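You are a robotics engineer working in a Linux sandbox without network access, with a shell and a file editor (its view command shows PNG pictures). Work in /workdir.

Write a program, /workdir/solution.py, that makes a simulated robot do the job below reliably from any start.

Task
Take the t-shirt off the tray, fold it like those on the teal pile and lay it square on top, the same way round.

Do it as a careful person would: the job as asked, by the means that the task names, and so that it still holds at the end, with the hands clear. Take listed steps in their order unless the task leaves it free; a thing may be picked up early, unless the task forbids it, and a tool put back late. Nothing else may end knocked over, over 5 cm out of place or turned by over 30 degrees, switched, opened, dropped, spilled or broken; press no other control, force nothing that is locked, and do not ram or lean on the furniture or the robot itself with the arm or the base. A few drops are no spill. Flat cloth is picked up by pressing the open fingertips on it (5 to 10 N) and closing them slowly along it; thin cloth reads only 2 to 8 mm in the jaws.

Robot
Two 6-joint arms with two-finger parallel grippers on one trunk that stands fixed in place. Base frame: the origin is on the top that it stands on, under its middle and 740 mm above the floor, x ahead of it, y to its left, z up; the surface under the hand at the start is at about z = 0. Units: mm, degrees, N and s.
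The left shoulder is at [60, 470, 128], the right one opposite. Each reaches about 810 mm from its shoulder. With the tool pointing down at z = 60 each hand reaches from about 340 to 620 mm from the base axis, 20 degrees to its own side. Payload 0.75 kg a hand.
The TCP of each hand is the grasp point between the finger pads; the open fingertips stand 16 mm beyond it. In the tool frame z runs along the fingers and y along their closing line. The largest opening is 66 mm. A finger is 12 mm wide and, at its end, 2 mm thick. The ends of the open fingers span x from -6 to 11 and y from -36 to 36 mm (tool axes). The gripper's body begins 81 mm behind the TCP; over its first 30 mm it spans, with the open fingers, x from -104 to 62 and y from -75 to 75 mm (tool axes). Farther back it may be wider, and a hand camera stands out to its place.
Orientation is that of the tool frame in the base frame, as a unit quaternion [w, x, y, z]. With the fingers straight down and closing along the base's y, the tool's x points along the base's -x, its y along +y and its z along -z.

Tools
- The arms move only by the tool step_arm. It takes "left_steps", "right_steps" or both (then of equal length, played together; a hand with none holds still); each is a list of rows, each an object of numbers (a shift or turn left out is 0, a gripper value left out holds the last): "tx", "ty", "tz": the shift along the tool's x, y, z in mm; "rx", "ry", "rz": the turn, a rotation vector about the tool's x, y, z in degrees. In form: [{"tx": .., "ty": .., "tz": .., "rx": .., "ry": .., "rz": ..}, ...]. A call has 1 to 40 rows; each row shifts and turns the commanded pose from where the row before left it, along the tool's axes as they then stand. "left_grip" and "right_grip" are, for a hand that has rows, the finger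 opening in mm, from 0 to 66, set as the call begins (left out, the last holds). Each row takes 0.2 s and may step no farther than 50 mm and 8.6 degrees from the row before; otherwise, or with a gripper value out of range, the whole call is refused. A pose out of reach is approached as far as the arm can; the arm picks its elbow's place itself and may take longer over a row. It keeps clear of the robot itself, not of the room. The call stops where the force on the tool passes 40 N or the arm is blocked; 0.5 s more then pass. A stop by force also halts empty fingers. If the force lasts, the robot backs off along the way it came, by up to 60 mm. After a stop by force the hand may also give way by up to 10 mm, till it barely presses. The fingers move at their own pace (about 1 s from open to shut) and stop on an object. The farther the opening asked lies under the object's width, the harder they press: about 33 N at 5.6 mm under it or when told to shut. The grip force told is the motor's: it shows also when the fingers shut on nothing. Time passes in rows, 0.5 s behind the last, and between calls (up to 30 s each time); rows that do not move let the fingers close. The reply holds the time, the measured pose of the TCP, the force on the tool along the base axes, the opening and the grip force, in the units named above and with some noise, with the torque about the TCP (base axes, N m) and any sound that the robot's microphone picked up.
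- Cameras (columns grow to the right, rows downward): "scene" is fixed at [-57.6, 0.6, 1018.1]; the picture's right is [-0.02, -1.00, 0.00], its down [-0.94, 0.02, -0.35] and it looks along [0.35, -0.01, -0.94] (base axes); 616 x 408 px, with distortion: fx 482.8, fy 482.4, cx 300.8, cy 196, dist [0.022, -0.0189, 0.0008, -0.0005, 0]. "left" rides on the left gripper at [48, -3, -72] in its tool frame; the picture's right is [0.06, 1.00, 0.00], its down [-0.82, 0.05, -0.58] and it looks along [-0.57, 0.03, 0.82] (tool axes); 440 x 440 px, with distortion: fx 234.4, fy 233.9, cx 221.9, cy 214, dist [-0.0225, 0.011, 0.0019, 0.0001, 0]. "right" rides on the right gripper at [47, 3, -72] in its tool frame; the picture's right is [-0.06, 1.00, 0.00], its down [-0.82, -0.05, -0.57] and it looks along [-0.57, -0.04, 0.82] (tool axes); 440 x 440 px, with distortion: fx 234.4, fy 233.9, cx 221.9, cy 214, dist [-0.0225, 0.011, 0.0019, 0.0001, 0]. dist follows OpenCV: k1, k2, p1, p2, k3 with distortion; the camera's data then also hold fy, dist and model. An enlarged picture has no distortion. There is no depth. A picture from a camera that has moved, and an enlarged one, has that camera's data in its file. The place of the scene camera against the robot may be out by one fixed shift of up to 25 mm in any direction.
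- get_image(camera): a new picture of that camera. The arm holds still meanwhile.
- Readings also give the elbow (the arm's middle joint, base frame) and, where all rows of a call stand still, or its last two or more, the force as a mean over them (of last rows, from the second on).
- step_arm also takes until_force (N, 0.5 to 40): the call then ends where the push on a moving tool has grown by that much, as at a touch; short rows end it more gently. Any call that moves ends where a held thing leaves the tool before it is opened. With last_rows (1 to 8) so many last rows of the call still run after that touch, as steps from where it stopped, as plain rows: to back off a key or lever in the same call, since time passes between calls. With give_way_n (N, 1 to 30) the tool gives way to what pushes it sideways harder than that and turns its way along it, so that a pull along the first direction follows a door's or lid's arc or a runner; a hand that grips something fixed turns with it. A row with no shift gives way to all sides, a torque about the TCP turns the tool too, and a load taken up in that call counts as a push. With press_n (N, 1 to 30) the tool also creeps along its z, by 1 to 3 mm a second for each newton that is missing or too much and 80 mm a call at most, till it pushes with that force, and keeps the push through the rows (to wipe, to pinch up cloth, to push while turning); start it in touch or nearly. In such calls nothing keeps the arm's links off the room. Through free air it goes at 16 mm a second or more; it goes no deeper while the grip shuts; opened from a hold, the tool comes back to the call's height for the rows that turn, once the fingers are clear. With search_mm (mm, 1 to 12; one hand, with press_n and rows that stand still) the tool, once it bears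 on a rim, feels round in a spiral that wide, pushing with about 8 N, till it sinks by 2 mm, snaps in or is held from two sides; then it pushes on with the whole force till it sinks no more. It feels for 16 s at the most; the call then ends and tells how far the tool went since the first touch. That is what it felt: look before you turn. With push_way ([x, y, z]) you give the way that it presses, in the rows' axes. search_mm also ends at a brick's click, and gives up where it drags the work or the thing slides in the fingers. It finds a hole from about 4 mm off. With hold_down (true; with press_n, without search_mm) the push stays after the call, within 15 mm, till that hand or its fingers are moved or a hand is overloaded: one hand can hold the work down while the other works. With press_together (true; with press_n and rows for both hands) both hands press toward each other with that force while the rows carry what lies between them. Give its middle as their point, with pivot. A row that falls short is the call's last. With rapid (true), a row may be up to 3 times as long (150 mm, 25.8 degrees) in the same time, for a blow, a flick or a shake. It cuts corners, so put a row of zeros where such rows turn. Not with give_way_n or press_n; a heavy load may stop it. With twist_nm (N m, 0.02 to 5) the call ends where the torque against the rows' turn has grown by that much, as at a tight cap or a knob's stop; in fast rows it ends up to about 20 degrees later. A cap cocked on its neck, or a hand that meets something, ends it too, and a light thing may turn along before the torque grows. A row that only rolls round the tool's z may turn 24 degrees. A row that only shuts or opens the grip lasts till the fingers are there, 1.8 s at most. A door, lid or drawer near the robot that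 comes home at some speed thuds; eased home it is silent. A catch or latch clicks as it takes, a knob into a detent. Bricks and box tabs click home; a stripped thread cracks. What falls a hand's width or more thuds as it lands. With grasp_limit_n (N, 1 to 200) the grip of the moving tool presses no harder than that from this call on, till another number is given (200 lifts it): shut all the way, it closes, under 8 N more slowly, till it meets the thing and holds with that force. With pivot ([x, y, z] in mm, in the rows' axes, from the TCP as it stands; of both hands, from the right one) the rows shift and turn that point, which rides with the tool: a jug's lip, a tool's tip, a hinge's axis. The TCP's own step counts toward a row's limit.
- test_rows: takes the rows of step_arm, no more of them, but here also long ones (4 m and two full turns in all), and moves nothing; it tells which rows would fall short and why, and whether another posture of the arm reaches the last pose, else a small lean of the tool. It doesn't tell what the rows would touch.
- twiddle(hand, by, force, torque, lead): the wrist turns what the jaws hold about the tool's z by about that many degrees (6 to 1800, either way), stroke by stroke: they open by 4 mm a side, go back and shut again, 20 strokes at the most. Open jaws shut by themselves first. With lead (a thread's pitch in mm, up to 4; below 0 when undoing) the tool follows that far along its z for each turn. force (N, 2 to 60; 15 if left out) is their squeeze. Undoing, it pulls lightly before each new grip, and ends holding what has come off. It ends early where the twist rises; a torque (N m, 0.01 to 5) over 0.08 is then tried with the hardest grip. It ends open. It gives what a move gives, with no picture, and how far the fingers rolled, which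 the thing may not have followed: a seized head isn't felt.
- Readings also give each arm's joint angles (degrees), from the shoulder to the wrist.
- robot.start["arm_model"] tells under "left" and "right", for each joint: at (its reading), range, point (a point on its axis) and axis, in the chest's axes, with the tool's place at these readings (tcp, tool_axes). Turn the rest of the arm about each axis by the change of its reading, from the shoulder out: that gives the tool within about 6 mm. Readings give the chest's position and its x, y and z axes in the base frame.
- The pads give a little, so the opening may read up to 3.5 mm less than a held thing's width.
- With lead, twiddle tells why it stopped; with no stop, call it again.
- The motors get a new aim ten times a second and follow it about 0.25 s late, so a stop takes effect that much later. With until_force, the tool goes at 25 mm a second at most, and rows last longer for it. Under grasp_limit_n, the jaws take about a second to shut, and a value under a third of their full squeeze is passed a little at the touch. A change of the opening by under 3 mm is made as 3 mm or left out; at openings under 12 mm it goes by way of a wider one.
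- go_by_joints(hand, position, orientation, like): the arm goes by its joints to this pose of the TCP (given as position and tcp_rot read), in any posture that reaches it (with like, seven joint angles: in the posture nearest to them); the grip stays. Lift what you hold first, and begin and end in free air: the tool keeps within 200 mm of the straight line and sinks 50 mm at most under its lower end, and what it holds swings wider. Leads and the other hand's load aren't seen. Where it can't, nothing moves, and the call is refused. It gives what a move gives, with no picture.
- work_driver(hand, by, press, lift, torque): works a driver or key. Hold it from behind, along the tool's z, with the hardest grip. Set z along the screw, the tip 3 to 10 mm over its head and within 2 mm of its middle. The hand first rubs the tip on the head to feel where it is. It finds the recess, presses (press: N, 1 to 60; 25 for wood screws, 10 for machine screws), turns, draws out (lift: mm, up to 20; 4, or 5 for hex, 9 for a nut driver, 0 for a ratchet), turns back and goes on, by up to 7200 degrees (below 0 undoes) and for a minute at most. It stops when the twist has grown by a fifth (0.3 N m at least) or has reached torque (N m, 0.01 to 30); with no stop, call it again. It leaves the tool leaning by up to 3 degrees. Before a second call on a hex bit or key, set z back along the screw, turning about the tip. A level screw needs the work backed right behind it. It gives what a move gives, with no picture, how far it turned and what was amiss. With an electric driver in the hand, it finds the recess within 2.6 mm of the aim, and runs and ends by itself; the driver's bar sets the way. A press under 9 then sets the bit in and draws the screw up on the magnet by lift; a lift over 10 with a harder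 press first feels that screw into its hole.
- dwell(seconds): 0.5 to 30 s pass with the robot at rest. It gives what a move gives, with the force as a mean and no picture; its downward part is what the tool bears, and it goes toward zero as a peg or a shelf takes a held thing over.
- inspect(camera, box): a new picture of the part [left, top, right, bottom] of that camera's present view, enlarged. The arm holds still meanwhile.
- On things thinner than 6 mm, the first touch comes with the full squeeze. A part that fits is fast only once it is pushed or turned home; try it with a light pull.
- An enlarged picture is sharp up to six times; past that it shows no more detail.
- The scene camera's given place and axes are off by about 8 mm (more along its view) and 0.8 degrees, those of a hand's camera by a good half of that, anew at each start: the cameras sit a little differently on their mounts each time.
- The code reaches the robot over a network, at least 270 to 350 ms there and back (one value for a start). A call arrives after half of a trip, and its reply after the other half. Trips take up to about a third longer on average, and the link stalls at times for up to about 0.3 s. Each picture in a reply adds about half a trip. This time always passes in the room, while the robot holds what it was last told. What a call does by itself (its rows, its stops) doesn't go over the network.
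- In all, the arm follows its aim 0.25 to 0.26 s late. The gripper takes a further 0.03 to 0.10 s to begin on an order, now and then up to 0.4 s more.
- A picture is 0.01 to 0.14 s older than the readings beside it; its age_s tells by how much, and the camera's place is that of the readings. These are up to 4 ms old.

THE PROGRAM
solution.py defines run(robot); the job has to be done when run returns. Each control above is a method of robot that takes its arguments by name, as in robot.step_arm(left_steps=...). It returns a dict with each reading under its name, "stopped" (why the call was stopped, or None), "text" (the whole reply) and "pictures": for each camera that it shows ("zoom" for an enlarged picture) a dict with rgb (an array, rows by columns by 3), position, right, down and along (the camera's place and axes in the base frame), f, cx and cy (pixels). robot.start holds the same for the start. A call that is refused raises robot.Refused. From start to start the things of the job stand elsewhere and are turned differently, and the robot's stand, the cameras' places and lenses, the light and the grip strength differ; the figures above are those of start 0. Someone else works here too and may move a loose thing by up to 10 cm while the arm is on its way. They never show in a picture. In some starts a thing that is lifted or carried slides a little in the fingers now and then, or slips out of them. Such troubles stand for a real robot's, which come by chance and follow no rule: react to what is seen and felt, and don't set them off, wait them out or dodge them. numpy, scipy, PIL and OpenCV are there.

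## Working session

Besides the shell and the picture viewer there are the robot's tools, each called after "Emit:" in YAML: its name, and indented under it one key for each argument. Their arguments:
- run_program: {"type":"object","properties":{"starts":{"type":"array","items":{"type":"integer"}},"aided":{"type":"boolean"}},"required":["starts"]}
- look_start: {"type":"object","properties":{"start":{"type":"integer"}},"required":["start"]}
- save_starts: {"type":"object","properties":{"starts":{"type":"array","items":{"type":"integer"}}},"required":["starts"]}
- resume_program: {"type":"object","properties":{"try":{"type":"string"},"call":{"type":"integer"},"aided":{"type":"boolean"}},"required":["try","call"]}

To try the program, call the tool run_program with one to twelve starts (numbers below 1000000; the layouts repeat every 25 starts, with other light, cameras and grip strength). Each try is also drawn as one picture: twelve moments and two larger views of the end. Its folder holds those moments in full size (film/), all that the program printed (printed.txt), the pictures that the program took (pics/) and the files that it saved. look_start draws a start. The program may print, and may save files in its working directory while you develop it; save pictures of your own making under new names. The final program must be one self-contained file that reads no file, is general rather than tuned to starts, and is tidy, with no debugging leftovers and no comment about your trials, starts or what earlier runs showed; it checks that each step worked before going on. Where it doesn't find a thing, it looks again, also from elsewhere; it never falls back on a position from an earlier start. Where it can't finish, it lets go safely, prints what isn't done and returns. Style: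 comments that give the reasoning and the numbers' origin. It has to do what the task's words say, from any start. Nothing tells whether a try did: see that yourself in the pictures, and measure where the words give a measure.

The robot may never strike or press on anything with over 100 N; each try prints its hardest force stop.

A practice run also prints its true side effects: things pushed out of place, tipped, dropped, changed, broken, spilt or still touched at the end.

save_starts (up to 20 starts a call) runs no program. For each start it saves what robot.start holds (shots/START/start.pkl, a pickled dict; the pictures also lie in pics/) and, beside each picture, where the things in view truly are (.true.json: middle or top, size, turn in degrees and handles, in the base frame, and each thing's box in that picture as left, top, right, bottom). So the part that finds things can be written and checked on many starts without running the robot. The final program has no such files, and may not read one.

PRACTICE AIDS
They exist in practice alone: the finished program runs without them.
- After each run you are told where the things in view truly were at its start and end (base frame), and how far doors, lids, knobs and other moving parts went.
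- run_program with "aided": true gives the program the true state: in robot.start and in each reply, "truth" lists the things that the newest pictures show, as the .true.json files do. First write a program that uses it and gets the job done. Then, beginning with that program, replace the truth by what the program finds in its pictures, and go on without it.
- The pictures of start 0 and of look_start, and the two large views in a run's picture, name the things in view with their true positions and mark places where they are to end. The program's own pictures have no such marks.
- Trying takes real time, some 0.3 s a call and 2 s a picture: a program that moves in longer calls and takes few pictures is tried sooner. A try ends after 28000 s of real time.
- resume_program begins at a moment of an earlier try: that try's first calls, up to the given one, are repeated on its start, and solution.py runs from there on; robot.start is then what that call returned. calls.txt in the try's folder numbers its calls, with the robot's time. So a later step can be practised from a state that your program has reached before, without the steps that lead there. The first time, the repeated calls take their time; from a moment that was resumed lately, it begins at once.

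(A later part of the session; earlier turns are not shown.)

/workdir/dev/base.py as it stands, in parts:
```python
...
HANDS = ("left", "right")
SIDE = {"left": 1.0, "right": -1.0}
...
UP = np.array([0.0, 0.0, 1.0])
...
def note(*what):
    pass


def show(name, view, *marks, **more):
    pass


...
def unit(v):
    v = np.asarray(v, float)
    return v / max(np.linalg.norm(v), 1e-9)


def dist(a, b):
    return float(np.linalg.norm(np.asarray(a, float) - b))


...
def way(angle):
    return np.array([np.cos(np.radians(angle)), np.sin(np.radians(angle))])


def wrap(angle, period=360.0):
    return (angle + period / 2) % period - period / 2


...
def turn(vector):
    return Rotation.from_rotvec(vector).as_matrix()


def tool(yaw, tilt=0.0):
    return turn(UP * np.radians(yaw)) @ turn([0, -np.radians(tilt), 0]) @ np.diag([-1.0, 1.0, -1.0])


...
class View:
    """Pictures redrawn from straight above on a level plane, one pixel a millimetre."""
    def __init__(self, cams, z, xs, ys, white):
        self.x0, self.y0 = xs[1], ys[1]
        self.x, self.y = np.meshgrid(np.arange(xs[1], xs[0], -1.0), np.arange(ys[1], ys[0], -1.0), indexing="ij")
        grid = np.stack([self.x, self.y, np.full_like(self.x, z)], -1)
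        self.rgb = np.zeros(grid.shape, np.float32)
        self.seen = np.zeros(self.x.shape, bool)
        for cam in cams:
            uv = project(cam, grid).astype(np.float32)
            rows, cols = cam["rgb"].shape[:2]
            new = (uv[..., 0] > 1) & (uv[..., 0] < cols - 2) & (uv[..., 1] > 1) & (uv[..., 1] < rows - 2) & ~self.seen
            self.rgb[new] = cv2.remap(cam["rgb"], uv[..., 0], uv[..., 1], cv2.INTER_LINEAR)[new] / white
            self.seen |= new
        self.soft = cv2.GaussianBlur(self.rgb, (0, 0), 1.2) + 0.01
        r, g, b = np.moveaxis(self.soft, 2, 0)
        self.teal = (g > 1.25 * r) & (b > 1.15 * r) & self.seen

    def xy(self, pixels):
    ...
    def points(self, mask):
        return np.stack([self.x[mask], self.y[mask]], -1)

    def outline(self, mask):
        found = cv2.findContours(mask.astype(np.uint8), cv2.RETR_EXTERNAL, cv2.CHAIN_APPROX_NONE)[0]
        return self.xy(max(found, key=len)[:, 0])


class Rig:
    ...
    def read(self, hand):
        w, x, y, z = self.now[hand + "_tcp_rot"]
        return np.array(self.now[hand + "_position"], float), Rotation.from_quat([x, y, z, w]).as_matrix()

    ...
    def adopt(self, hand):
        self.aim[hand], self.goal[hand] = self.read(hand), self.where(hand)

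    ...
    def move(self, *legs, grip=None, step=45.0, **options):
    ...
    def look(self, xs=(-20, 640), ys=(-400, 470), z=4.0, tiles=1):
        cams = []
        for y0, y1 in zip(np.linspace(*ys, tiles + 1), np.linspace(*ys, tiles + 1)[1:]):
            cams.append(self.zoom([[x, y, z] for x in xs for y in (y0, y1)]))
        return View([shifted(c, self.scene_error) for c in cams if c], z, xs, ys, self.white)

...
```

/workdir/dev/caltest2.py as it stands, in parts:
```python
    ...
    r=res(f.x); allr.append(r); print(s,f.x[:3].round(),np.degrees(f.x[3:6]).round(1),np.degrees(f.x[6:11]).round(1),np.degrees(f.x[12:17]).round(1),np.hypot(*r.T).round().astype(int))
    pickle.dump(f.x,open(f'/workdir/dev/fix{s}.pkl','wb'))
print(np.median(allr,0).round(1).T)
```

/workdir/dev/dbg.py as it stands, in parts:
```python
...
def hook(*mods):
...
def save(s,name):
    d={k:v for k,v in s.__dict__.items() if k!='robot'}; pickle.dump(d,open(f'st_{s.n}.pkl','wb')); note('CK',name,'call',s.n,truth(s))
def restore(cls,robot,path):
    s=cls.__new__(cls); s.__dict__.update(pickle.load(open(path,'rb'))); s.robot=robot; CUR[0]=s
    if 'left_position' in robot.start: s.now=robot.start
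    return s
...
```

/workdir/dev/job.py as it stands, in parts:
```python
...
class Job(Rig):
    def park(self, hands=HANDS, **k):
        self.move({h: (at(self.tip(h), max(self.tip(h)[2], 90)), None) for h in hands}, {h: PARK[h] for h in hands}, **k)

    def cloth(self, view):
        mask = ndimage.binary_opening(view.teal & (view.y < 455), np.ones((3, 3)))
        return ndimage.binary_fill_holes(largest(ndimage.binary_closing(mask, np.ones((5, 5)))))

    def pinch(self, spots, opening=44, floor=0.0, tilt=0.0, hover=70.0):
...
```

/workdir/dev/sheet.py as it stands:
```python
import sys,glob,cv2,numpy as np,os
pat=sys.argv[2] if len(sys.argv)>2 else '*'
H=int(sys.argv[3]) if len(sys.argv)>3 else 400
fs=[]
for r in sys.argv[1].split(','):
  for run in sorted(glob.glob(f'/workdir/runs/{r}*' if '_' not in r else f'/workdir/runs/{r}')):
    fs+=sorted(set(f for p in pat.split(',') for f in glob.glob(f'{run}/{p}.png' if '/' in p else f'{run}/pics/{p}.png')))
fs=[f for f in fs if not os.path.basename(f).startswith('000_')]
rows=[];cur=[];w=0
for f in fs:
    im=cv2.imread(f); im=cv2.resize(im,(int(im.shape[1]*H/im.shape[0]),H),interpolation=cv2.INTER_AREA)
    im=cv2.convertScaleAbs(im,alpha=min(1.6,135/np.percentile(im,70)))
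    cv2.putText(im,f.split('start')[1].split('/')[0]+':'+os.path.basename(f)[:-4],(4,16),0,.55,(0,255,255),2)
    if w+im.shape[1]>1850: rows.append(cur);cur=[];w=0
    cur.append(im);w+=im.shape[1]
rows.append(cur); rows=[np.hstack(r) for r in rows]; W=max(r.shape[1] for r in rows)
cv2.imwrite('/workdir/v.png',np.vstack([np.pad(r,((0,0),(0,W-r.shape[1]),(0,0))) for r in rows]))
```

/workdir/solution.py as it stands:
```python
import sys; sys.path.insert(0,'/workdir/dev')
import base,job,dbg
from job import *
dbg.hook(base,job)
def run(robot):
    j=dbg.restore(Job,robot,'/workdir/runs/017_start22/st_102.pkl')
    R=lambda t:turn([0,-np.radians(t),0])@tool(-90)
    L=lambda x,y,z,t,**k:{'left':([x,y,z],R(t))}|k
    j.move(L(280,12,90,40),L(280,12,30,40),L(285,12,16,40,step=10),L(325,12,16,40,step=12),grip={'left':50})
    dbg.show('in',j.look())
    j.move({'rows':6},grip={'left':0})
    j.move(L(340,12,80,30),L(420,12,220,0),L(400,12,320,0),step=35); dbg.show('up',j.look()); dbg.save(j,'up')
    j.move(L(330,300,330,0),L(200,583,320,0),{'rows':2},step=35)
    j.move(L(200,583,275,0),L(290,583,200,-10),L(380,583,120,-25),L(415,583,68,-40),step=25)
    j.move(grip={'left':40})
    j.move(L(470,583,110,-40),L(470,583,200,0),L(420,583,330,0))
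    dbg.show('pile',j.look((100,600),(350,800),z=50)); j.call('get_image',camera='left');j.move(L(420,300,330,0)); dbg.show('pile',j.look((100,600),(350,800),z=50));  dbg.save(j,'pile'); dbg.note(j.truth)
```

```bash
cd /workdir && cut -c1-900 runs/018_start22/log.txt
```

```text
[103 260s 102r]    l [281.3  10.   20.1] F[-0.4  3.9  0.7] g49.8/0 stops so far: 1, the hardest at 40 N stopped in row 20 (left hand): the force on the tool passed its limit at 40 N (the readings are from after the stop); the commanded pose is now the measured one
```

View /workdir/runs/018_start22/film.png

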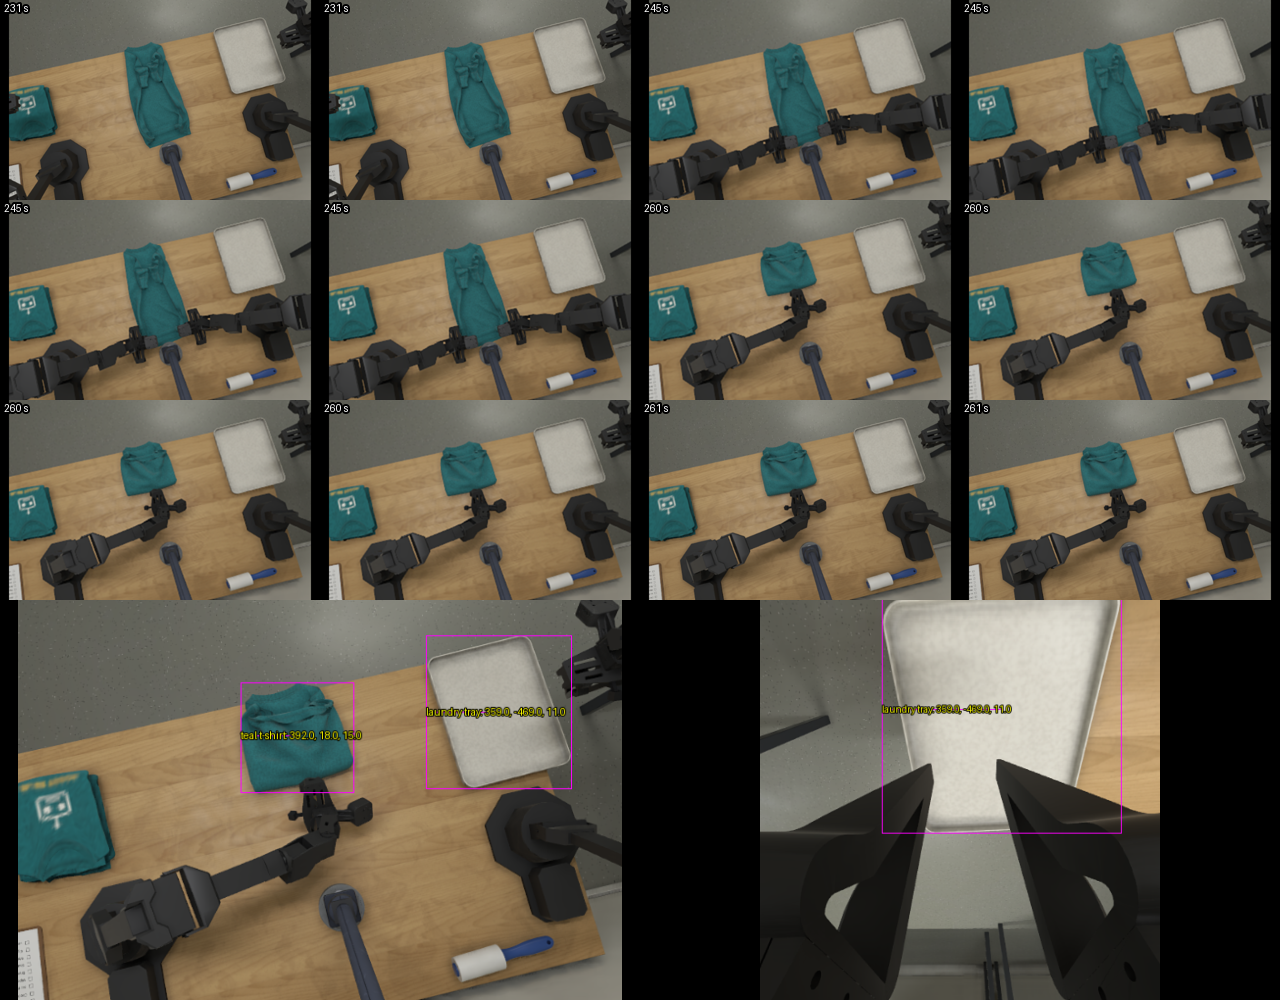

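```bash
cd /workdir && python3 - <<'E'
s=open('solution.py').read()
s=s.replace("j.move(L(280,12,90,40),L(280,12,30,40),L(285,12,16,40,step=10),L(325,12,16,40,step=12),grip={'left':50})",
"""j.move(L(285,12,90,40),L(285,12,32,40,step=20),grip={'left':50})
    down=[float(v) for v in R(40).T@-UP]
    j.move({'rows':7},grip={'left':50},press_n=2,push_way=down)
    j.move(L(330,12,32,40,step=8),press_n=2,push_way=down); j.adopt('left')""")
open('solution.py','w').write(s)
E
```

```text
(no output)
```

Emit:
resume_program:
  try: "017_start22"
  call: 102
  aided: true

```text
start 22: the program ran to its end; ended at 289 s after 15 calls; force stops 0; side effects: none; picture: runs/019_start22/film.png
truly, at the start (base frame, mm): teal t-shirt middle [306.0, -166.0, 32.0], its own corners (two of the hem, then the upper outer ends) [[411.0, -208.0, 6.0], [303.0, -106.0, 5.0], [306.0, -125.0, 24.0], [348.0, -245.0, 5.0]], the middle of its top edge [237.0, -151.0, 9.0], 21% lying open; folded teal t-shirt middle [321.0, 583.0, 31.0], turned 91.0 degrees; folded teal t-shirt middle [313.0, 578.0, 10.0], turned 89.0 degrees; laundry tray middle [304.0, -167.0, 11.0], turned 95.0 degrees
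truly, at the end (base frame, mm): teal t-shirt middle [282.0, 598.0, 61.0], its own corners (two of the hem, then the upper outer ends) [[221.0, 557.0, 51.0], [249.0, 652.0, 44.0], [195.0, 677.0, 16.0], [174.0, 565.0, 16.0]], the middle of its top edge [225.0, 588.0, 43.0], 26% lying open; laundry tray middle [359.0, -469.0, 11.0], turned 92.0 degrees; folded teal t-shirt middle [322.0, 583.0, 31.0], turned 91.0 degrees; folded teal t-shirt middle [313.0, 578.0, 10.0], turned 89.0 degrees
```

```bash
cd /workdir && cut -c1-1200 runs/019_start22/log.txt
```

```text
[103 260s 4r]    l [284.9  13.2  26.3] F[-0.2 -1.6  4. ] g50.1/0
[104 262s 10r]    l [284.3  13.   20.1] F[-1.9 -1.8  9.1] g49.8/0
[105 264s 18r]    l [326.3  15.9  21. ] F[-4.1  9.1  1.6] g50.1/0
[107 268s 40r]    l [327.7  13.6  21.7] F[-1.7  6.7  1. ] g3.6/33
[108 271s 57r]    l [406.3   5.5 293.2] F[ 1.7 -0.3 -3.3] g3.6/33
[109 271s 60r] CK up call 109 {'own_corners': [[419, -42, 89], [466, 20, 69], [457, -8, 145], [447, -34, 120]], 'neck': [469, -23, 73], 'lies_open': 0.13, 'top_z': 315}
[110 276s 81r]    l [202.4 584.7 312. ] F[2.5 0.7 4.2] g3.6/33
[111 280s 99r]    l [416.5 579.3  61.8] F[-10.8  -2.    0.1] g3.3/33
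[112 282s 108r]    l [417.  579.4  61.1] F[-2.6 -0.8  0.2] g40.5/0
[113 285s 114r]    l [429.3 585.9 306.6] F[ 1.3  0.1 -4.9] g40.5/0
[116 288s 117r]    l [423.6 302.4 328.1] F[-10.1   5.   -9.3] g40.5/0
[117 288s 117r] CK pile call 117 {'own_corners': [[221, 557, 51], [249, 652, 44], [195, 677, 16], [174, 565, 16]], 'neck': [225, 588, 43], 'lies_open': 0.26, 'top_z': 98}
[117 288s 117r] [{'name': 'teal t-shirt', 'centre': [282.0, 598.0, 61.0], 'corners': [[417.0, 563.0, 66.0], [333.0, 712.0, 50.0], [164.0, 671.0, 49.0], [209.0, 509.0, 62.0]], 'top_z': 98.0, 'own_corners': [[221.0, 557.0, 51.0], [249.0, 652.0, 44.0], [195.0, 677.0, 16.0], [174.0, 565.0, 16.0]], 'lies_open': 0.26, 'neck': [225.0, 588.0, 43.0]}, {'name': 'laundry tray', 'centre': [359.0, -469.0, 11.0], 'size': [260.0, 330.0, 22.0], 'yaw': 92.0, 'tilt': 0, 'foot_top_z': [0.0, 22.0]}, {'name': 'folded teal t-shirt', 'centre': [322.0, 583.0, 31.0], 'size': [215.0, 244.0, 21.0], 'yaw': 91.0, 'tilt': 0, 'foot_top_z': [21.0, 41.0]}, {'name': 'folded teal t-shirt', 'centre': [313.0, 578.0, 10.0], 'size': [215.0, 244.0, 21.0], 'yaw': 89.0, 'tilt': 0, 'foot_top_z': [-2.0, 22.0]}]
```

View /workdir/runs/019_start22/film.png

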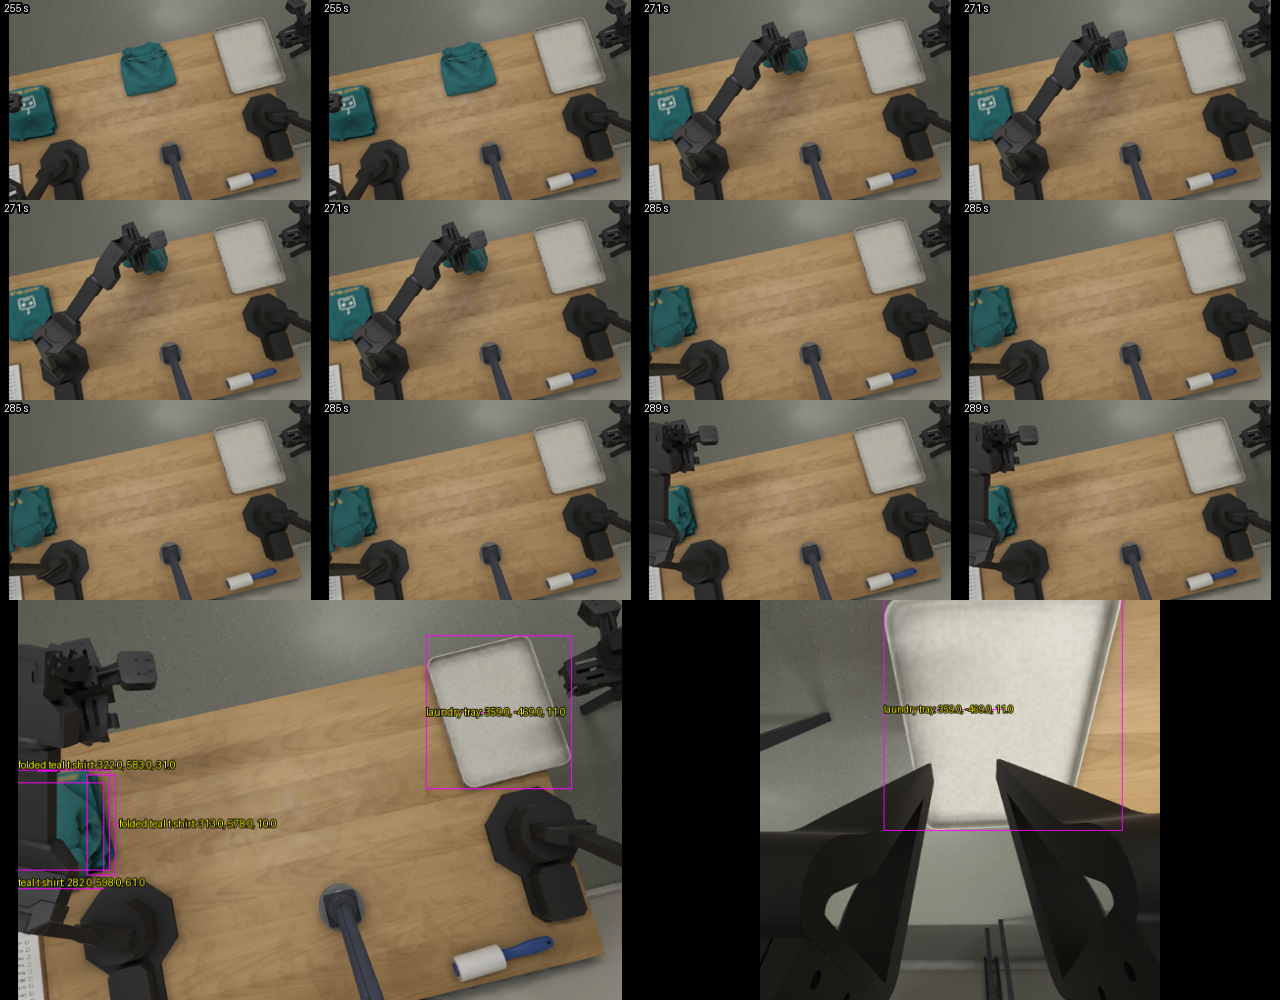

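```bash
cd /workdir && python3 dev/sheet.py 019 'dbg/106*,dbg/114*,*left' 480
```

```text
(no output)
```

View /workdir/v.png

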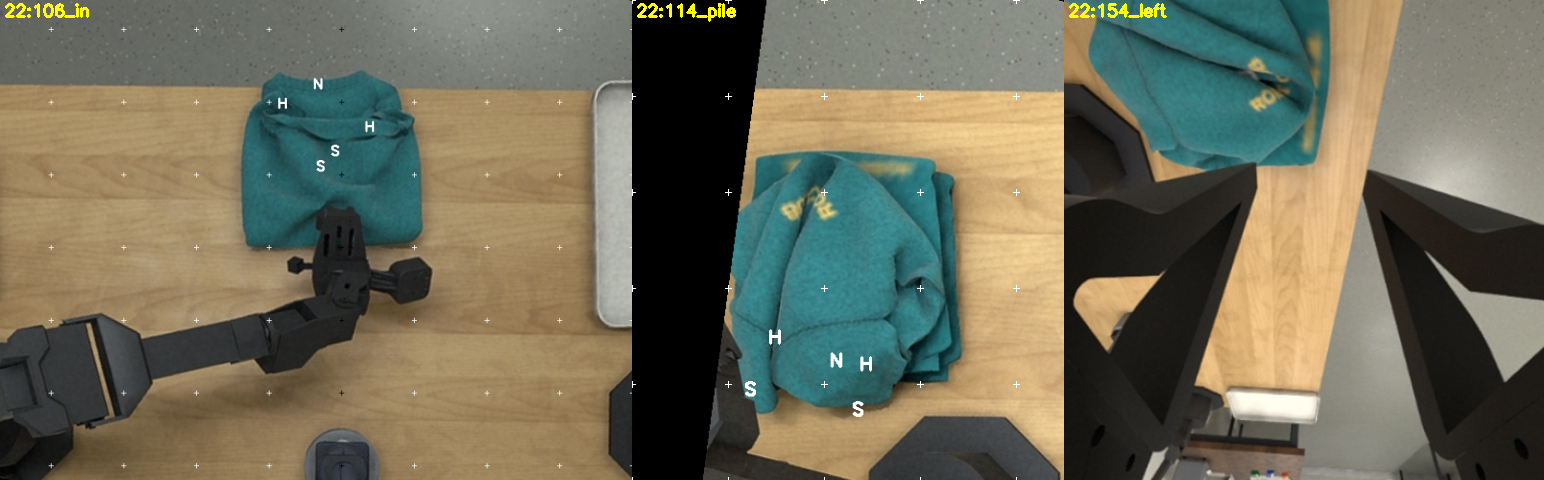

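```bash
cd /workdir && cat > dev/pv.py <<'E'
import sys; sys.path.insert(0,'/workdir/dev')
import pickle
from job import *
np.set_printoptions(precision=1,suppress=True,linewidth=200)
def load(p):
    d=pickle.load(open(p,'rb')); v=View.__new__(View); v.x0,v.y0=d['x0'],d['y0']; v.rgb=d['rgb'].astype(np.float32)/d['scale']
    h,w=v.rgb.shape[:2]; v.x,v.y=np.meshgrid(v.x0-np.arange(h),v.y0-np.arange(w),indexing='ij'); v.seen=d['rgb'].max(2)>0
    v.classify(); v.d=d; return v
E
python3 - <<'E'
s=open('/workdir/dev/base.py').read()
s=s.replace("""            self.seen |= new
        self.soft""","""            self.seen |= new
        self.classify()

    def classify(self):
        self.soft""")
open('/workdir/dev/base.py','w').write(s)
import sys; sys.path.insert(0,'/workdir/dev')
from pv import *
for f in ['runs/014_start22/dbg/063_flat.pkl','runs/012_start22/dbg/043_diag.pkl','runs/013_start22/dbg/054_flat.pkl']:
    v=load('/workdir/'+f); m=Job.cloth(None,v); o=v.outline(m)
    p=cv2.approxPolyDP(o.astype(np.float32),2.5,True)[:,0]
    # horns
    if '014' in f: a,b=p[np.argsort(-p[:,0])[:2]]
    print(f,p.astype(int).tolist())
E
```

```text
runs/014_start22/dbg/063_flat.pkl [[470, -199], [493, -157], [529, -58], [543, -36], [533, -10], [529, 22], [531, 50], [541, 80], [531, 92], [484, 192], [459, 233], [428, 234], [369, 222], [338, 208], [335, 196], [330, 192], [159, 178], [86, 178], [80, 174], [62, 132], [63, 16], [69, -24], [65, -40], [67, -155], [93, -169], [341, -166], [349, -178], [390, -195], [454, -203]]
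runs/012_start22/dbg/043_diag.pkl [[194, 243], [161, 230], [158, 86], [167, -104], [180, -223], [170, -248], [199, -260], [210, -251], [216, -239], [211, -218], [226, -188], [238, -178], [254, -182], [283, -202], [283, -210], [271, -238], [273, -243], [285, -239], [339, -203], [356, -202], [362, -196], [369, -176], [386, -147], [418, -117], [415, -98], [438, 5], [440, 52], [433, 104], [428, 119], [418, 131], [395, 128], [378, 134], [345, 137], [330, 106], [324, 105], [247, 161], [237, 161], [231, 166], [203, 214]]
runs/013_start22/dbg/054_flat.pkl [[188, 262], [180, 259], [174, 249], [159, 119], [158, -158], [165, -215], [160, -242], [167, -250], [168, -259], [189, -271], [197, -269], [242, -201], [370, -202], [417, -206], [440, -200], [457, -209], [464, -208], [490, 77], [499, 130], [243, 154], [231, 175], [236, 205], [234, 212], [216, 227]]
```

```bash
cd /workdir && cat > solution.py <<'E'
import sys; sys.path.insert(0,'/workdir/dev')
import base,job,dbg
from job import *
dbg.hook(base,job)
def run(robot):
    j=dbg.restore(Job,robot,'/workdir/runs/016_start22/st_95.pkl')
    j.pinch({'left':(np.array([72,72.]),-90),'right':(np.array([82,-72.]),90)},opening=36,tilt=30)
    W=lambda x,z,y=0,w=72,p=0,**k:{h:([x,y+SIDE[h]*w,z],turn([0,-np.radians(p),0])@tool(-SIDE[h]*90,30)) for h in HANDS}|k
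    j.move(W(85,60),W(100,230),step=35)
    v=j.look(); pts=v.points(j.cloth(v)); top=pts[:,0].max(); e=pts[(pts[:,0]>top-70)&(pts[:,0]<top-40),1]; y=(e.max()+e.min())/2
    dbg.show('drag',v,[top,y]); x=top-42
    j.move(W(x-200,210,y),W(x-110,150,y),W(x-30,70,y),W(x,28,y),step=35)
    j.move({'rows':3},grip={h:54 for h in HANDS}); dbg.save(j,'over')
    j.move({'rows':6},grip={h:54 for h in HANDS},press_n=7)
    j.move({'rows':6},grip={h:0 for h in HANDS},press_n=7)
    for h in HANDS: j.adopt(h)
    j.move(W(x-10,80,y),W(x-60,200,y),W(x-40,270,y),W(470,280,y),step=30); dbg.show('hang',j.look())
    j.move(W(470,215,y),W(370,140,y,p=15),W(270,70,y,p=30),W(225,30,y,p=35),step=25)
    j.move({'rows':3},grip={h:40 for h in HANDS})
    j.move(W(180,40,y,p=35),W(170,100,y,p=20),step=20); j.park()
    dbg.show('laid',j.look()); dbg.save(j,'laid')
    P=lambda y,z,**k:{'left':([318,y,z],tool(0,0)@turn([0,0,np.pi/2]))}|k
    j.move(P(730,120),P(730,14,step=20),P(400,14,step=12),grip={'left':66}); j.move(P(420,14),P(420,150)); j.park(['left'])
    dbg.show('pile',j.look(ys=(-200,670))); dbg.note(j.truth)
E
```

```text
(no output)
```

Emit:
resume_program:
  try: "016_start22"
  call: 95
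  aided: true

```text
start 22: the program ran to its end; ended at 297 s after 21 calls; force stops 0; side effects: club pile was pushed out of place; picture: runs/020_start22/film.png
truly, at the start (base frame, mm): teal t-shirt middle [306.0, -166.0, 32.0], its own corners (two of the hem, then the upper outer ends) [[411.0, -208.0, 6.0], [303.0, -106.0, 5.0], [306.0, -125.0, 24.0], [348.0, -245.0, 5.0]], the middle of its top edge [237.0, -151.0, 9.0], 21% lying open; folded teal t-shirt middle [321.0, 583.0, 31.0], turned 91.0 degrees; folded teal t-shirt middle [313.0, 578.0, 10.0], turned 89.0 degrees; laundry tray middle [304.0, -167.0, 11.0], turned 95.0 degrees
truly, at the end (base frame, mm): teal t-shirt middle [315.0, 8.0, 18.0], its own corners (two of the hem, then the upper outer ends) [[211.0, -51.0, 14.0], [204.0, 69.0, 15.0], [317.0, 18.0, 16.0], [330.0, 7.0, 14.0]], the middle of its top edge [207.0, 9.0, 7.0], 30% lying open; laundry tray middle [359.0, -469.0, 11.0], turned 92.0 degrees; folded teal t-shirt middle [323.0, 286.0, 31.0], turned 93.0 degrees; folded teal t-shirt middle [313.0, 295.0, 10.0], turned 91.0 degrees
```

```bash
cd /workdir && cut -c1-200 runs/020_start22/log.txt;  python3 dev/sheet.py 020 'dbg/*' 460
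```

```text
[96 236s 4r]    l [69.  74.8 12.9] F[-0.2 -1.2  5.4] g35.7/0 r [ 81.6 -75.7  14.2] F[-0.2  1.1  4.4] g35.7/0
[97 238s 14r]    l [68.7 73.5  9.3] F[0.4 3.  9.3] g35.7/0 r [ 81.5 -74.   10.9] F[ 0.3 -4.9  8.9] g35.7/0
[98 245s 42r]    l [68.8 71.8  7.4] F[-1.2  3.5  8.5] g2.4/33 r [ 81.9 -71.9  10.3] F[ 0.5 -5.4  9.2] g4.5/5
[99 247s 53r]    l [ 99.5  70.4 207.5] F[ 0.4 -2.5 -4.7] g2.4/33 r [ 97.5 -71.6 206.5] F[-0.6  1.8 -4.2] g4.2/3
[101 252s 72r]    l [414.   73.1  22.4] F[-7.2  5.4  1.5] g2.4/33 r [416.2 -69.7  19.3] F[-8.3 -5.7  2.9] g4.2/4
[102 254s 85r]    l [416.2  72.2  21.7] F[-2.5  3.2  2.4] g54.0/0 r [420.2 -69.4  19.1] F[-3.3 -3.1  2.2] g54.0/0
[102 254s 85r] CK over call 102 {'own_corners': [[412, -50, 24], [405, 61, 16], [336, 12, 15], [361, -5, 15]], 'neck': [451, 18, 2], 'lies_open': 0.31, 'top_z': 48}
[103 256s 98r]    l [418.8  64.9  11.9] F[-6.5  8.1  7.9] g54.0/0 r [423.6 -63.6  15.1] F[-5.4 -7.2  9.4] g54.0/1
[104 263s 144r]    l [418.3  57.9  11.5] F[-5.2  6.  12.1] g6.3/6 r [424.  -57.9  15. ] F[-3.8 -4.9 10.9] g4.5/33
[105 267s 167r]    l [468.4  70.  264.2] F[-12.3   8.1  -6.4] g5.4/4 r [464.9 -67.3 268.1] F[-2.6 -0.8  0.1] g4.2/33
[107 272s 193r]    l [227.5  72.3  23.3] F[ 2.2 -0.8  3.5] g5.4/4 r [224.5 -70.6  22.9] F[1.8 0.9 2.7] g4.2/33
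[108 274s 202r]    l [227.3  72.5  22.8] F[0.4 0.5 2. ] g39.6/0 r [224.2 -71.4  21.8] F[-0.5  1.2  2.3] g40.2/0
[109 276s 210r]    l [169.9  76.2  76.8] F[-0.8 -1.  -5.8] g39.6/0 r [168.1 -76.6  75.6] F[ 0.1  0.  -5. ] g40.2/0
[110 280s 212r]    l [303.2 515.7 234.4] F[-5.7 -1.  -5. ] g39.6/0 r [ 296.5 -519.8  229.9] F[-5.2  1.5 -3.6] g40.2/0
[111 280s 213r] CK laid call 111 {'own_corners': [[211, -51, 14], [204, 69, 15], [317, 18, 16], [330, 7, 14]], 'neck': [207, 9, 7], 'lies_open': 0.3, 'top_z': 49}
[112 289s 220r]    l [319.3 475.    6.8] F[4.9 4.1 3.5] g65.4/0
[113 291s 223r]    l [315.9 403.7   7.7] F[-5.9  3.6  1.5] g65.4/0
[114 293s 224r]    l [319.7 420.7 131.8] F[ 0.9 -0.1 -4. ] g65.4/0
[115 297s 226r]    l [302.9 517.6 226. ] F[ 1.1 -0.8 -4.6] g65.4/0
[116 297s 227r] [{'name': 'teal t-shirt', 'centre': [315.0, 8.0, 18.0], 'corners': [[411.0, -94.0, 19.0], [387.0, 131.0, 22.0], [167.0, 82.0, 4.0], [211.0, -103.0, 16.0]], 'top_z': 49.0, 'own_corners'
```

View /workdir/v.png

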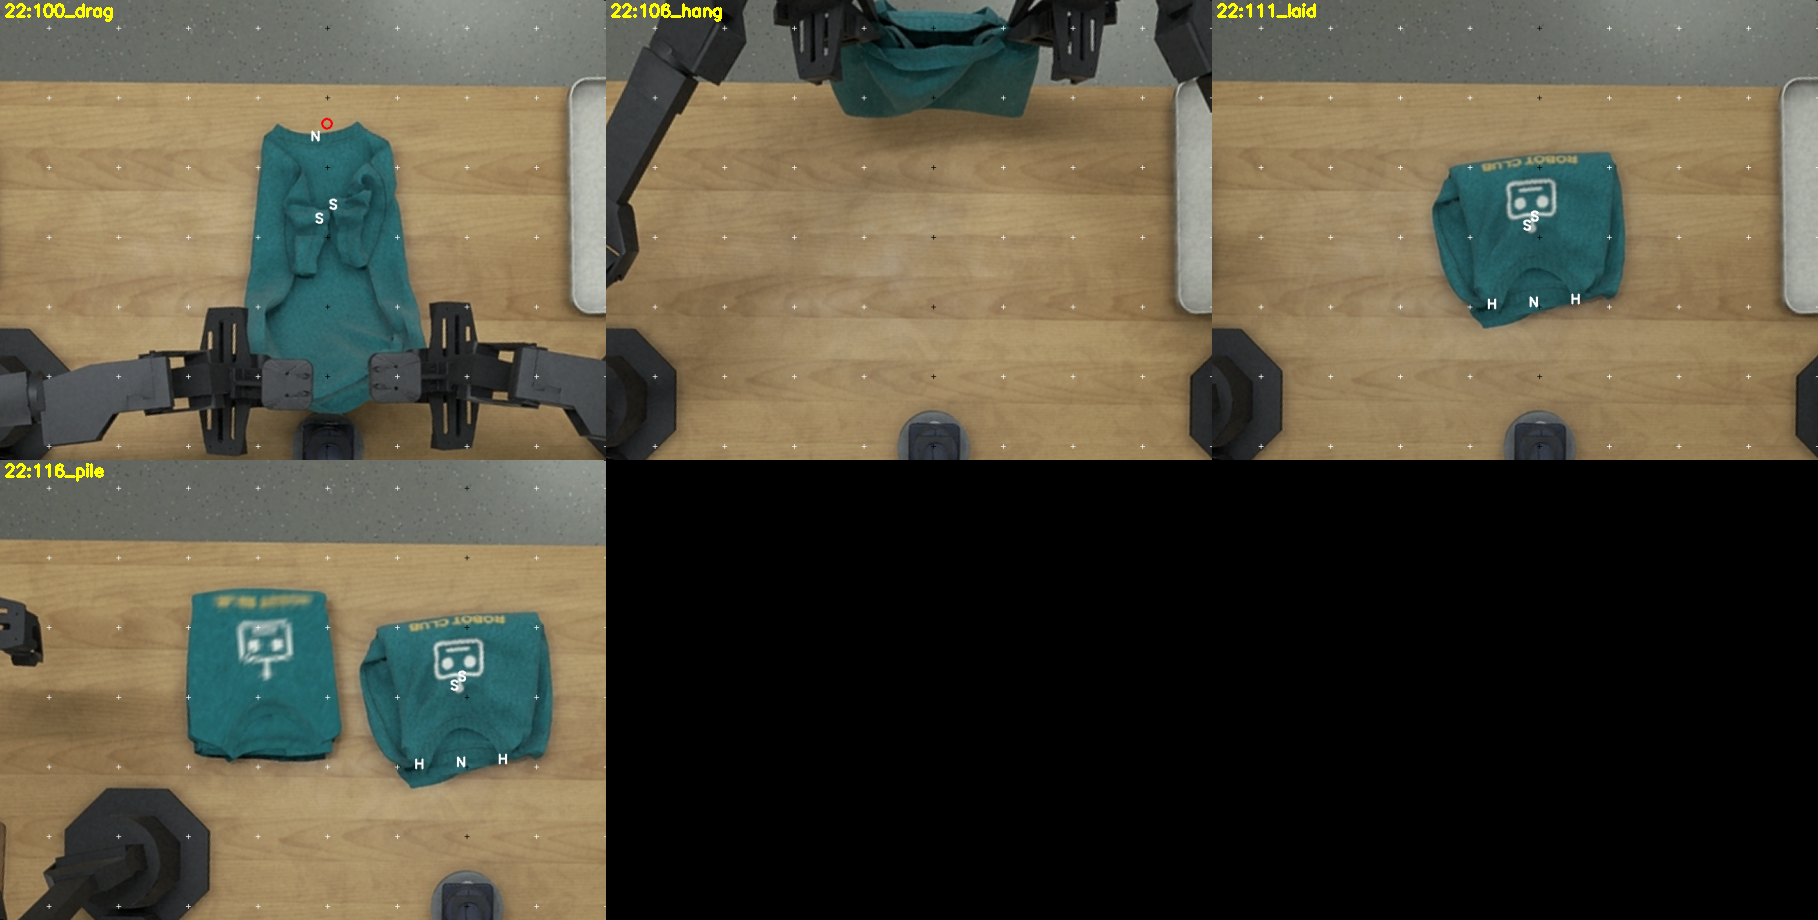

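```bash
cd /workdir && cat runs/012_start22/solution.py; python3 dev/sheet.py 012 'dbg/*first,dbg/*line,dbg/043*' 230
```

```text
import sys; sys.path.insert(0,'/workdir/dev')
import base,job,dbg
from job import *
dbg.hook(base,job)
def run(robot):
    j=Job(robot); j.calibrate(); j.park(grip={h:50 for h in HANDS}); dbg.save(j,'cal')
    j.off_tray(); dbg.save(j,'off')
    c,a,j.tray_width=j.find_tray(); j.tray=(c,a)
    j.slide_tray((c,a),(np.array([365,c[1]-40]),0),(np.array([365,-475]),0)); j.park(['right']); dbg.save(j,'tray')
    view=j.look(); spot=j.far_end(view,j.cloth(view),unit([270,-70])); dbg.show('first',view,spot[0])
    j.pinch({'left':spot}); spot=j.hang_and_lay('left',535); dbg.save(j,'line')
    j.pinch({'right':spot})
    W=lambda x,z,w:{h:([x,SIDE[h]*w,z],tool(-SIDE[h]*60)) for h in HANDS}
    j.move({'right':(at(j.tip('right'),120),None)},W(420,390,240),{'rows':2}); j.look(); dbg.save(j,'diag')
    j.move(W(420,340,245),W(170,100,245)); view=j.look(); dbg.show('diag',view); dbg.save(j,'diaglaid')
```

View /workdir/v.png

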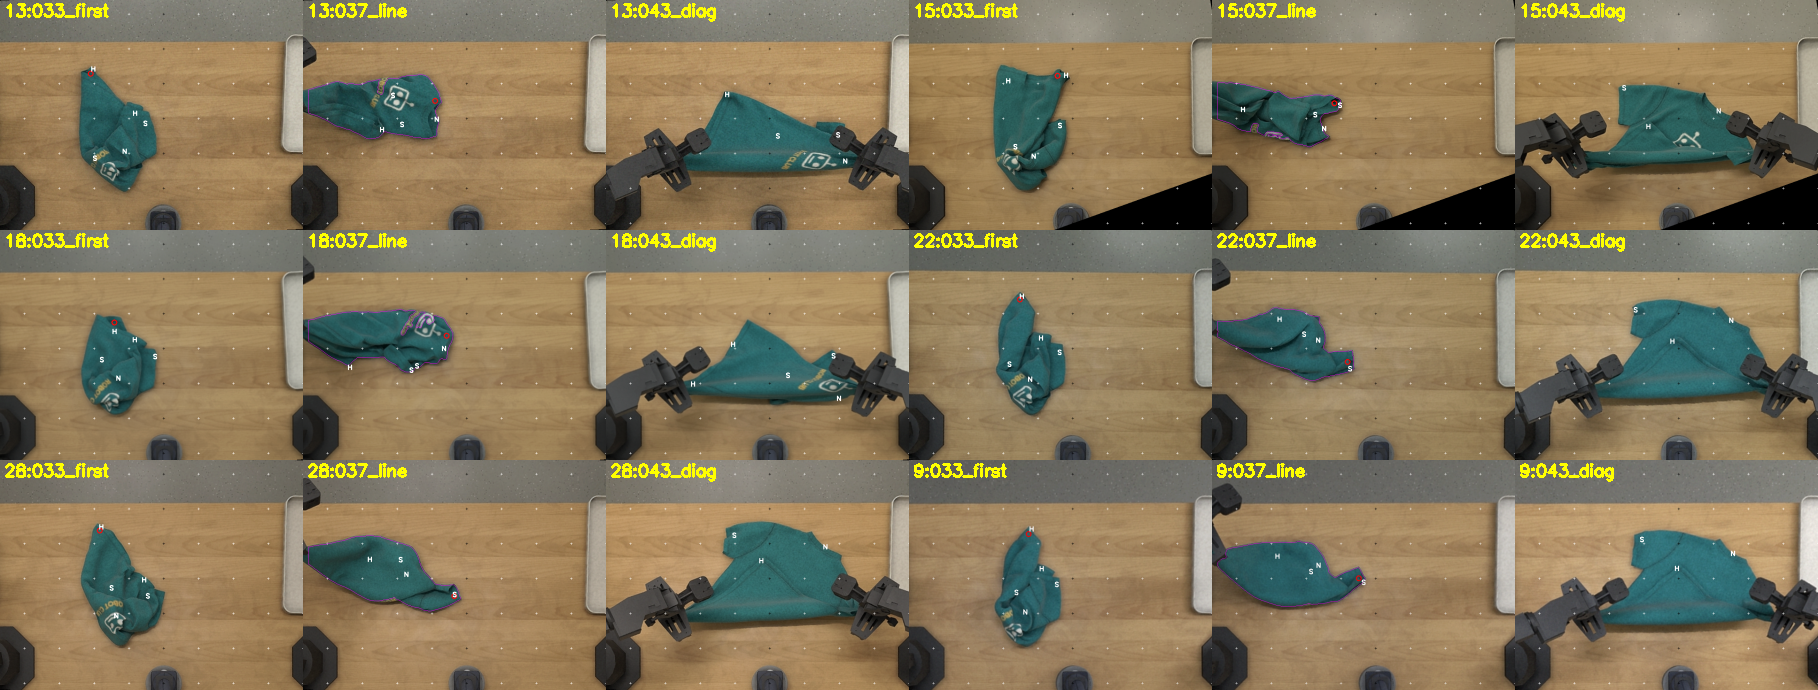

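```bash
cd /workdir && cat > dev/shape.py <<'E'
from base import *
from scipy.spatial import cKDTree

LENGTH, HALF = 503.0, 175.0
HALF_OUTLINE = [(13, 0, "collar"), (11, 30, "collar"), (0, 58, "shoulder"), (14, 77, "shoulder"), (53, 175, "sleeve"), (112, 268, "sleeve"),
                (215, 207, "sleeve"), (206, 180, "waist"), (LENGTH - 130, 176, "hip"), (LENGTH, 174, "hem"), (LENGTH, 0, None)]


def pattern():
    rows = []
    for (u0, v0, name), (u1, v1, _) in zip(HALF_OUTLINE, HALF_OUTLINE[1:]):
        a, b = np.array([u0, v0]), np.array([u1, v1])
        count = max(round(dist(a, b) / 8), 1)
        du, dv = unit(b - a)
        for share in (np.arange(count) + 0.5) / count:
            for side in (1, -1):
                rows.append(((a + (b - a) * share) * [1, side], np.array([-dv, du * side]), name, side))
    return [np.array(column) for column in zip(*rows)]


POINTS, NORMALS, PARTS, SIDES = pattern()


class Frame:
    def __init__(self, origin, angle):
        self.origin, self.angle = np.asarray(origin, float), angle
        self.axes = np.array([way(angle), way(angle + 90)])

    def xy(self, *uv):
        return self.origin + np.asarray(uv if len(uv) == 2 else uv[0], float) @ self.axes

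    def uv(self, xy):
        return (np.asarray(xy, float) - self.origin) @ self.axes.T


class Outline:
    def __init__(self, view, mask):
        raw = view.outline(mask)
        self.points = ndimage.gaussian_filter1d(raw, 2, axis=0, mode="wrap")
        tangent = ndimage.gaussian_filter1d(raw, 6, axis=0, order=1, mode="wrap")
        normals = tangent[:, ::-1] * [1, -1] / np.maximum(np.linalg.norm(tangent, axis=1, keepdims=True), 1e-6)
        self.normals = normals * np.sign(np.sum(normals * (raw - raw.mean(0))))
        self.tree = cKDTree(self.points)

    def agreement(self, points, normals, width):
        gaps, nearest = self.tree.query(points, distance_upper_bound=3 * width)
        nearest = np.minimum(nearest, len(self.points) - 1)
        facing = np.sum(normals * self.normals[nearest], -1)
        return np.exp(-0.5 * (gaps / width) ** 2) * np.clip((facing - 0.75) / 0.2, 0, 1), nearest

    def fit(self, parts, width=7.0):
        chosen = np.isin(PARTS, parts)
        points, normals = POINTS[chosen], NORMALS[chosen]
        z, n = points @ [1, 1j], normals @ [1, 1j]
        anchors = np.linspace(0, len(z) - 1, 14).astype(int)
        spin = (self.normals[::6] @ [1, 1j])[:, None] / n[anchors]
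        shift = ((self.points[::6] @ [1, 1j])[:, None] - spin * z[anchors]).ravel()
        spin = spin.ravel()

        def plane(c):
            return np.stack([c.real, c.imag], -1)

        some = slice(None, None, 3)
        scores = self.agreement(plane(spin[:, None] * z[some] + shift[:, None]), plane(spin[:, None] * n[some]), 1.5 * width)[0].mean(1)
        best = None
        for k in np.argsort(-scores)[:40]:
            frame = Frame(plane(shift[k]), np.degrees(np.angle(spin[k])))
            for w in width * np.array([2, 2, 1.5, 1.5, 1, 1, 1]):
                placed = frame.xy(points)
                weight, nearest = self.agreement(placed, normals @ frame.axes, w)
                across, arm = self.normals[nearest], placed - placed.mean(0)
                rows = np.c_[across, (arm[:, 0] * across[:, 1] - arm[:, 1] * across[:, 0]) / 100]
                miss = np.sum((self.points[nearest] - placed) * across, 1)
                step = np.linalg.solve(rows.T @ (rows * weight[:, None]) + 0.2 * np.eye(3), rows.T @ (miss * weight))
                centre = placed.mean(0)
                frame = Frame(centre + step[:2] + turn(UP * step[2] / 100)[:2, :2] @ (frame.origin - centre),
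                              frame.angle + np.degrees(step[2] / 100))
            frame.match = self.agreement(frame.xy(POINTS), NORMALS @ frame.axes, width)[0]
            frame.score = frame.match[chosen].mean()
            if best is None or frame.score > best.score:
                best = frame
        return best


def matched(frame, part, side=None):
    return frame.match[(PARTS == part) & ((SIDES == side) | (side is None))].mean()


TOP, BOTTOM = ("collar", "shoulder"), ("hip", "hem")
WHOLE = TOP + BOTTOM + ("waist",)
E
cat > dev/t1.py <<'E'
from pv import *
from shape import *
import glob,time
for f in sum([sorted(glob.glob('/workdir/runs/'+p+'.pkl')) for p in sys.argv[1:]],[]):
    v=load(f); m=Job.cloth(None,v); o=Outline(v,m); t=time.time()
    s=f.split('runs/')[1][:-4].replace('dbg/','').replace('start','')+f' A{m.sum()/1000:.0f}'
    for nm,p in (('W',WHOLE),('T',TOP),('B',BOTTOM)):
        fr=o.fit(p); s+=f' | {nm} {fr.score:.2f} {fr.origin.round()} {wrap(fr.angle):.0f}'
        if nm=='B': s+=' hem %.2f hips %.2f %.2f'%(matched(fr,'hem'),matched(fr,'hip',1),matched(fr,'hip',-1))
        if nm=='T': s+=' col %.2f'%(matched(fr,'collar'))
    print(s)
E
python3 dev/t1.py '014*/dbg/*flat' '013*/dbg/*flat' '012*/dbg/043*' '012*/dbg/*first'
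```

```text
014_22/063_flat A169 | W 0.64 [543.  22.] -178 | T 0.99 [542.  22.] -178 col 1.00 | B 0.85 [568.  12.] -179 hem 0.87 hips 0.86 0.80
013_22/054_flat A122 | W 0.57 [-21.   2.] -5 | T 0.54 [158. 193.] -15 col 0.77 | B 0.92 [-21.   8.] -5 hem 0.95 hips 0.92 0.83
012_13/043_diag A69 | W 0.30 [-142.  175.] -24 | T 0.52 [140. -53.] 11 col 0.73 | B 0.65 [-141.  176.] -25 hem 0.74 hips 0.89 0.16
012_15/043_diag A73 | W 0.31 [676.   9.] -177 | T 0.76 [391.  -6.] 164 col 0.79 | B 0.62 [670. 117.] -177 hem 0.95 hips 0.00 0.33
012_18/043_diag A62 | W 0.30 [-134.  186.] -33 | T 0.54 [136. -77.] 3 col 0.88 | B 0.60 [-136.  182.] -32 hem 0.67 hips 0.97 0.02
012_22/043_diag A94 | W 0.31 [668. -28.] -176 | T 0.81 [435. -58.] 165 col 0.84 | B 0.61 [666.  10.] -177 hem 0.97 hips 0.13 0.10
012_28/043_diag A93 | W 0.30 [688. -29.] -177 | T 0.81 [452. -63.] 163 col 0.80 | B 0.64 [686.  15.] -177 hem 0.98 hips 0.15 0.19
012_9/043_diag A90 | W 0.32 [676. -31.] -177 | T 0.86 [429. -61.] 163 col 0.83 | B 0.64 [675. -14.] -177 hem 0.97 hips 0.23 0.16
012_13/033_first A48 | W 0.21 [ 265. -264.] 89 | T 0.54 [364. 248.] -101 col 0.76 | B 0.46 [ 265. -264.] 89 hem 0.67 hips 0.15 0.16
012_15/033_first A56 | W 0.26 [ 254. -278.] 88 | T 0.68 [256. 235.] -82 col 0.75 | B 0.54 [ 263. -279.] 89 hem 0.68 hips 0.34 0.37
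012_18/033_first A41 | W 0.19 [ 119. -255.] 77 | T 0.55 [301. 232.] -102 col 0.78 | B 0.40 [ 120. -255.] 77 hem 0.53 hips 0.00 0.46
012_22/033_first A42 | W 0.21 [293. 220.] -89 | T 0.72 [293. 220.] -89 col 0.83 | B 0.35 [ 266. -290.] 87 hem 0.48 hips 0.23 0.13
012_28/033_first A46 | W 0.20 [ 53. 495.] -54 | T 0.57 [206. 210.] -66 col 0.68 | B 0.41 [ 40. 486.] -52 hem 0.54 hips 0.00 0.47
012_9/033_first A39 | W 0.17 [286. 212.] -98 | T 0.60 [286. 212.] -98 col 0.93 | B 0.34 [ 205. -293.] 79 hem 0.48 hips 0.30 0.01
```

```bash
cd /workdir && python3 - <<'E'
s=open('dev/shape.py').read()
s=s.replace('''(0, 58, "shoulder"), (14, 77''','''(0, 58, "collar"), (14, 77''')
s=s.replace("count = max(round(dist(a, b) / 8), 1)","count = round(dist(a, b) / (3 if name == 'collar' else 8))")
s=s.replace("np.clip((facing - 0.75) / 0.2, 0, 1)","np.clip((facing - 0.88) / 0.1, 0, 1)")
s=s.replace("gaussian_filter1d(raw, 6, axis=0, order=1","gaussian_filter1d(raw, 4, axis=0, order=1")
s=s.replace("(self.normals[::6] @","(self.normals[::4] @").replace("(self.points[::6] @","(self.points[::4] @")
open('dev/shape.py','w').write(s)
s=open('dev/t1.py').read()
s=s.replace("fr=o.fit(p);","fr=o.fit(p,5 if nm=='T' else 8);").replace("""' col %.2f'%(matched(fr,'collar'))""","""' col %.2f sh %.2f %.2f sl %.2f %.2f'%(matched(fr,'collar'),*[matched(fr,q,i) for q in ('shoulder','sleeve') for i in (1,-1)])""")
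open('dev/t1.py','w').write(s)
E
time python3 dev/t1.py '014*/dbg/*flat' '013*/dbg/*flat' '012*/dbg/043*' '012*/dbg/*first' | cut -d'|' -f1,3
```

```text
014_22/063_flat A169 | T 0.96 [542.  22.] -179 col 0.95 sh 0.99 0.96 sl 0.19 0.17 
013_22/054_flat A122 | T 0.48 [157. 194.] -14 col 0.53 sh 0.00 0.74 sl 0.00 0.01 
012_13/043_diag A69 | T 0.46 [315. -64.] 145 col 0.48 sh 0.06 0.75 sl 0.00 0.05 
012_15/043_diag A73 | T 0.69 [ 337. -118.] 144 col 0.70 sh 0.39 0.93 sl 0.00 0.59 
012_18/043_diag A62 | T 0.51 [138. -75.] 6 col 0.62 sh 0.52 0.00 sl 0.02 0.00 
012_22/043_diag A94 | T 0.69 [435. -62.] 164 col 0.65 sh 0.62 0.95 sl 0.00 0.02 
012_28/043_diag A93 | T 0.62 [ 403. -160.] 143 col 0.68 sh 0.04 0.96 sl 0.00 0.32 
012_9/043_diag A90 | T 0.70 [429. -63.] 162 col 0.64 sh 0.73 0.90 sl 0.03 0.02 
012_13/033_first A48 | T 0.49 [154.  55.] 56 col 0.67 sh 0.00 0.20 sl 0.00 0.00 
012_15/033_first A56 | T 0.51 [255. 236.] -81 col 0.46 sh 0.73 0.52 sl 0.04 0.00 
012_18/033_first A41 | T 0.50 [152.  72.] 42 col 0.72 sh 0.01 0.05 sl 0.00 0.00 
012_22/033_first A42 | T 0.60 [293. 222.] -89 col 0.68 sh 0.60 0.28 sl 0.00 0.00 
012_28/033_first A46 | T 0.46 [390. 224.] -109 col 0.57 sh 0.00 0.42 sl 0.00 0.02 
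012_9/033_first A39 | T 0.52 [282. 214.] -99 col 0.63 sh 0.51 0.05 sl 0.00 0.00 
real	0m4.166s
user	0m4.294s
sys	0m0.080s
```

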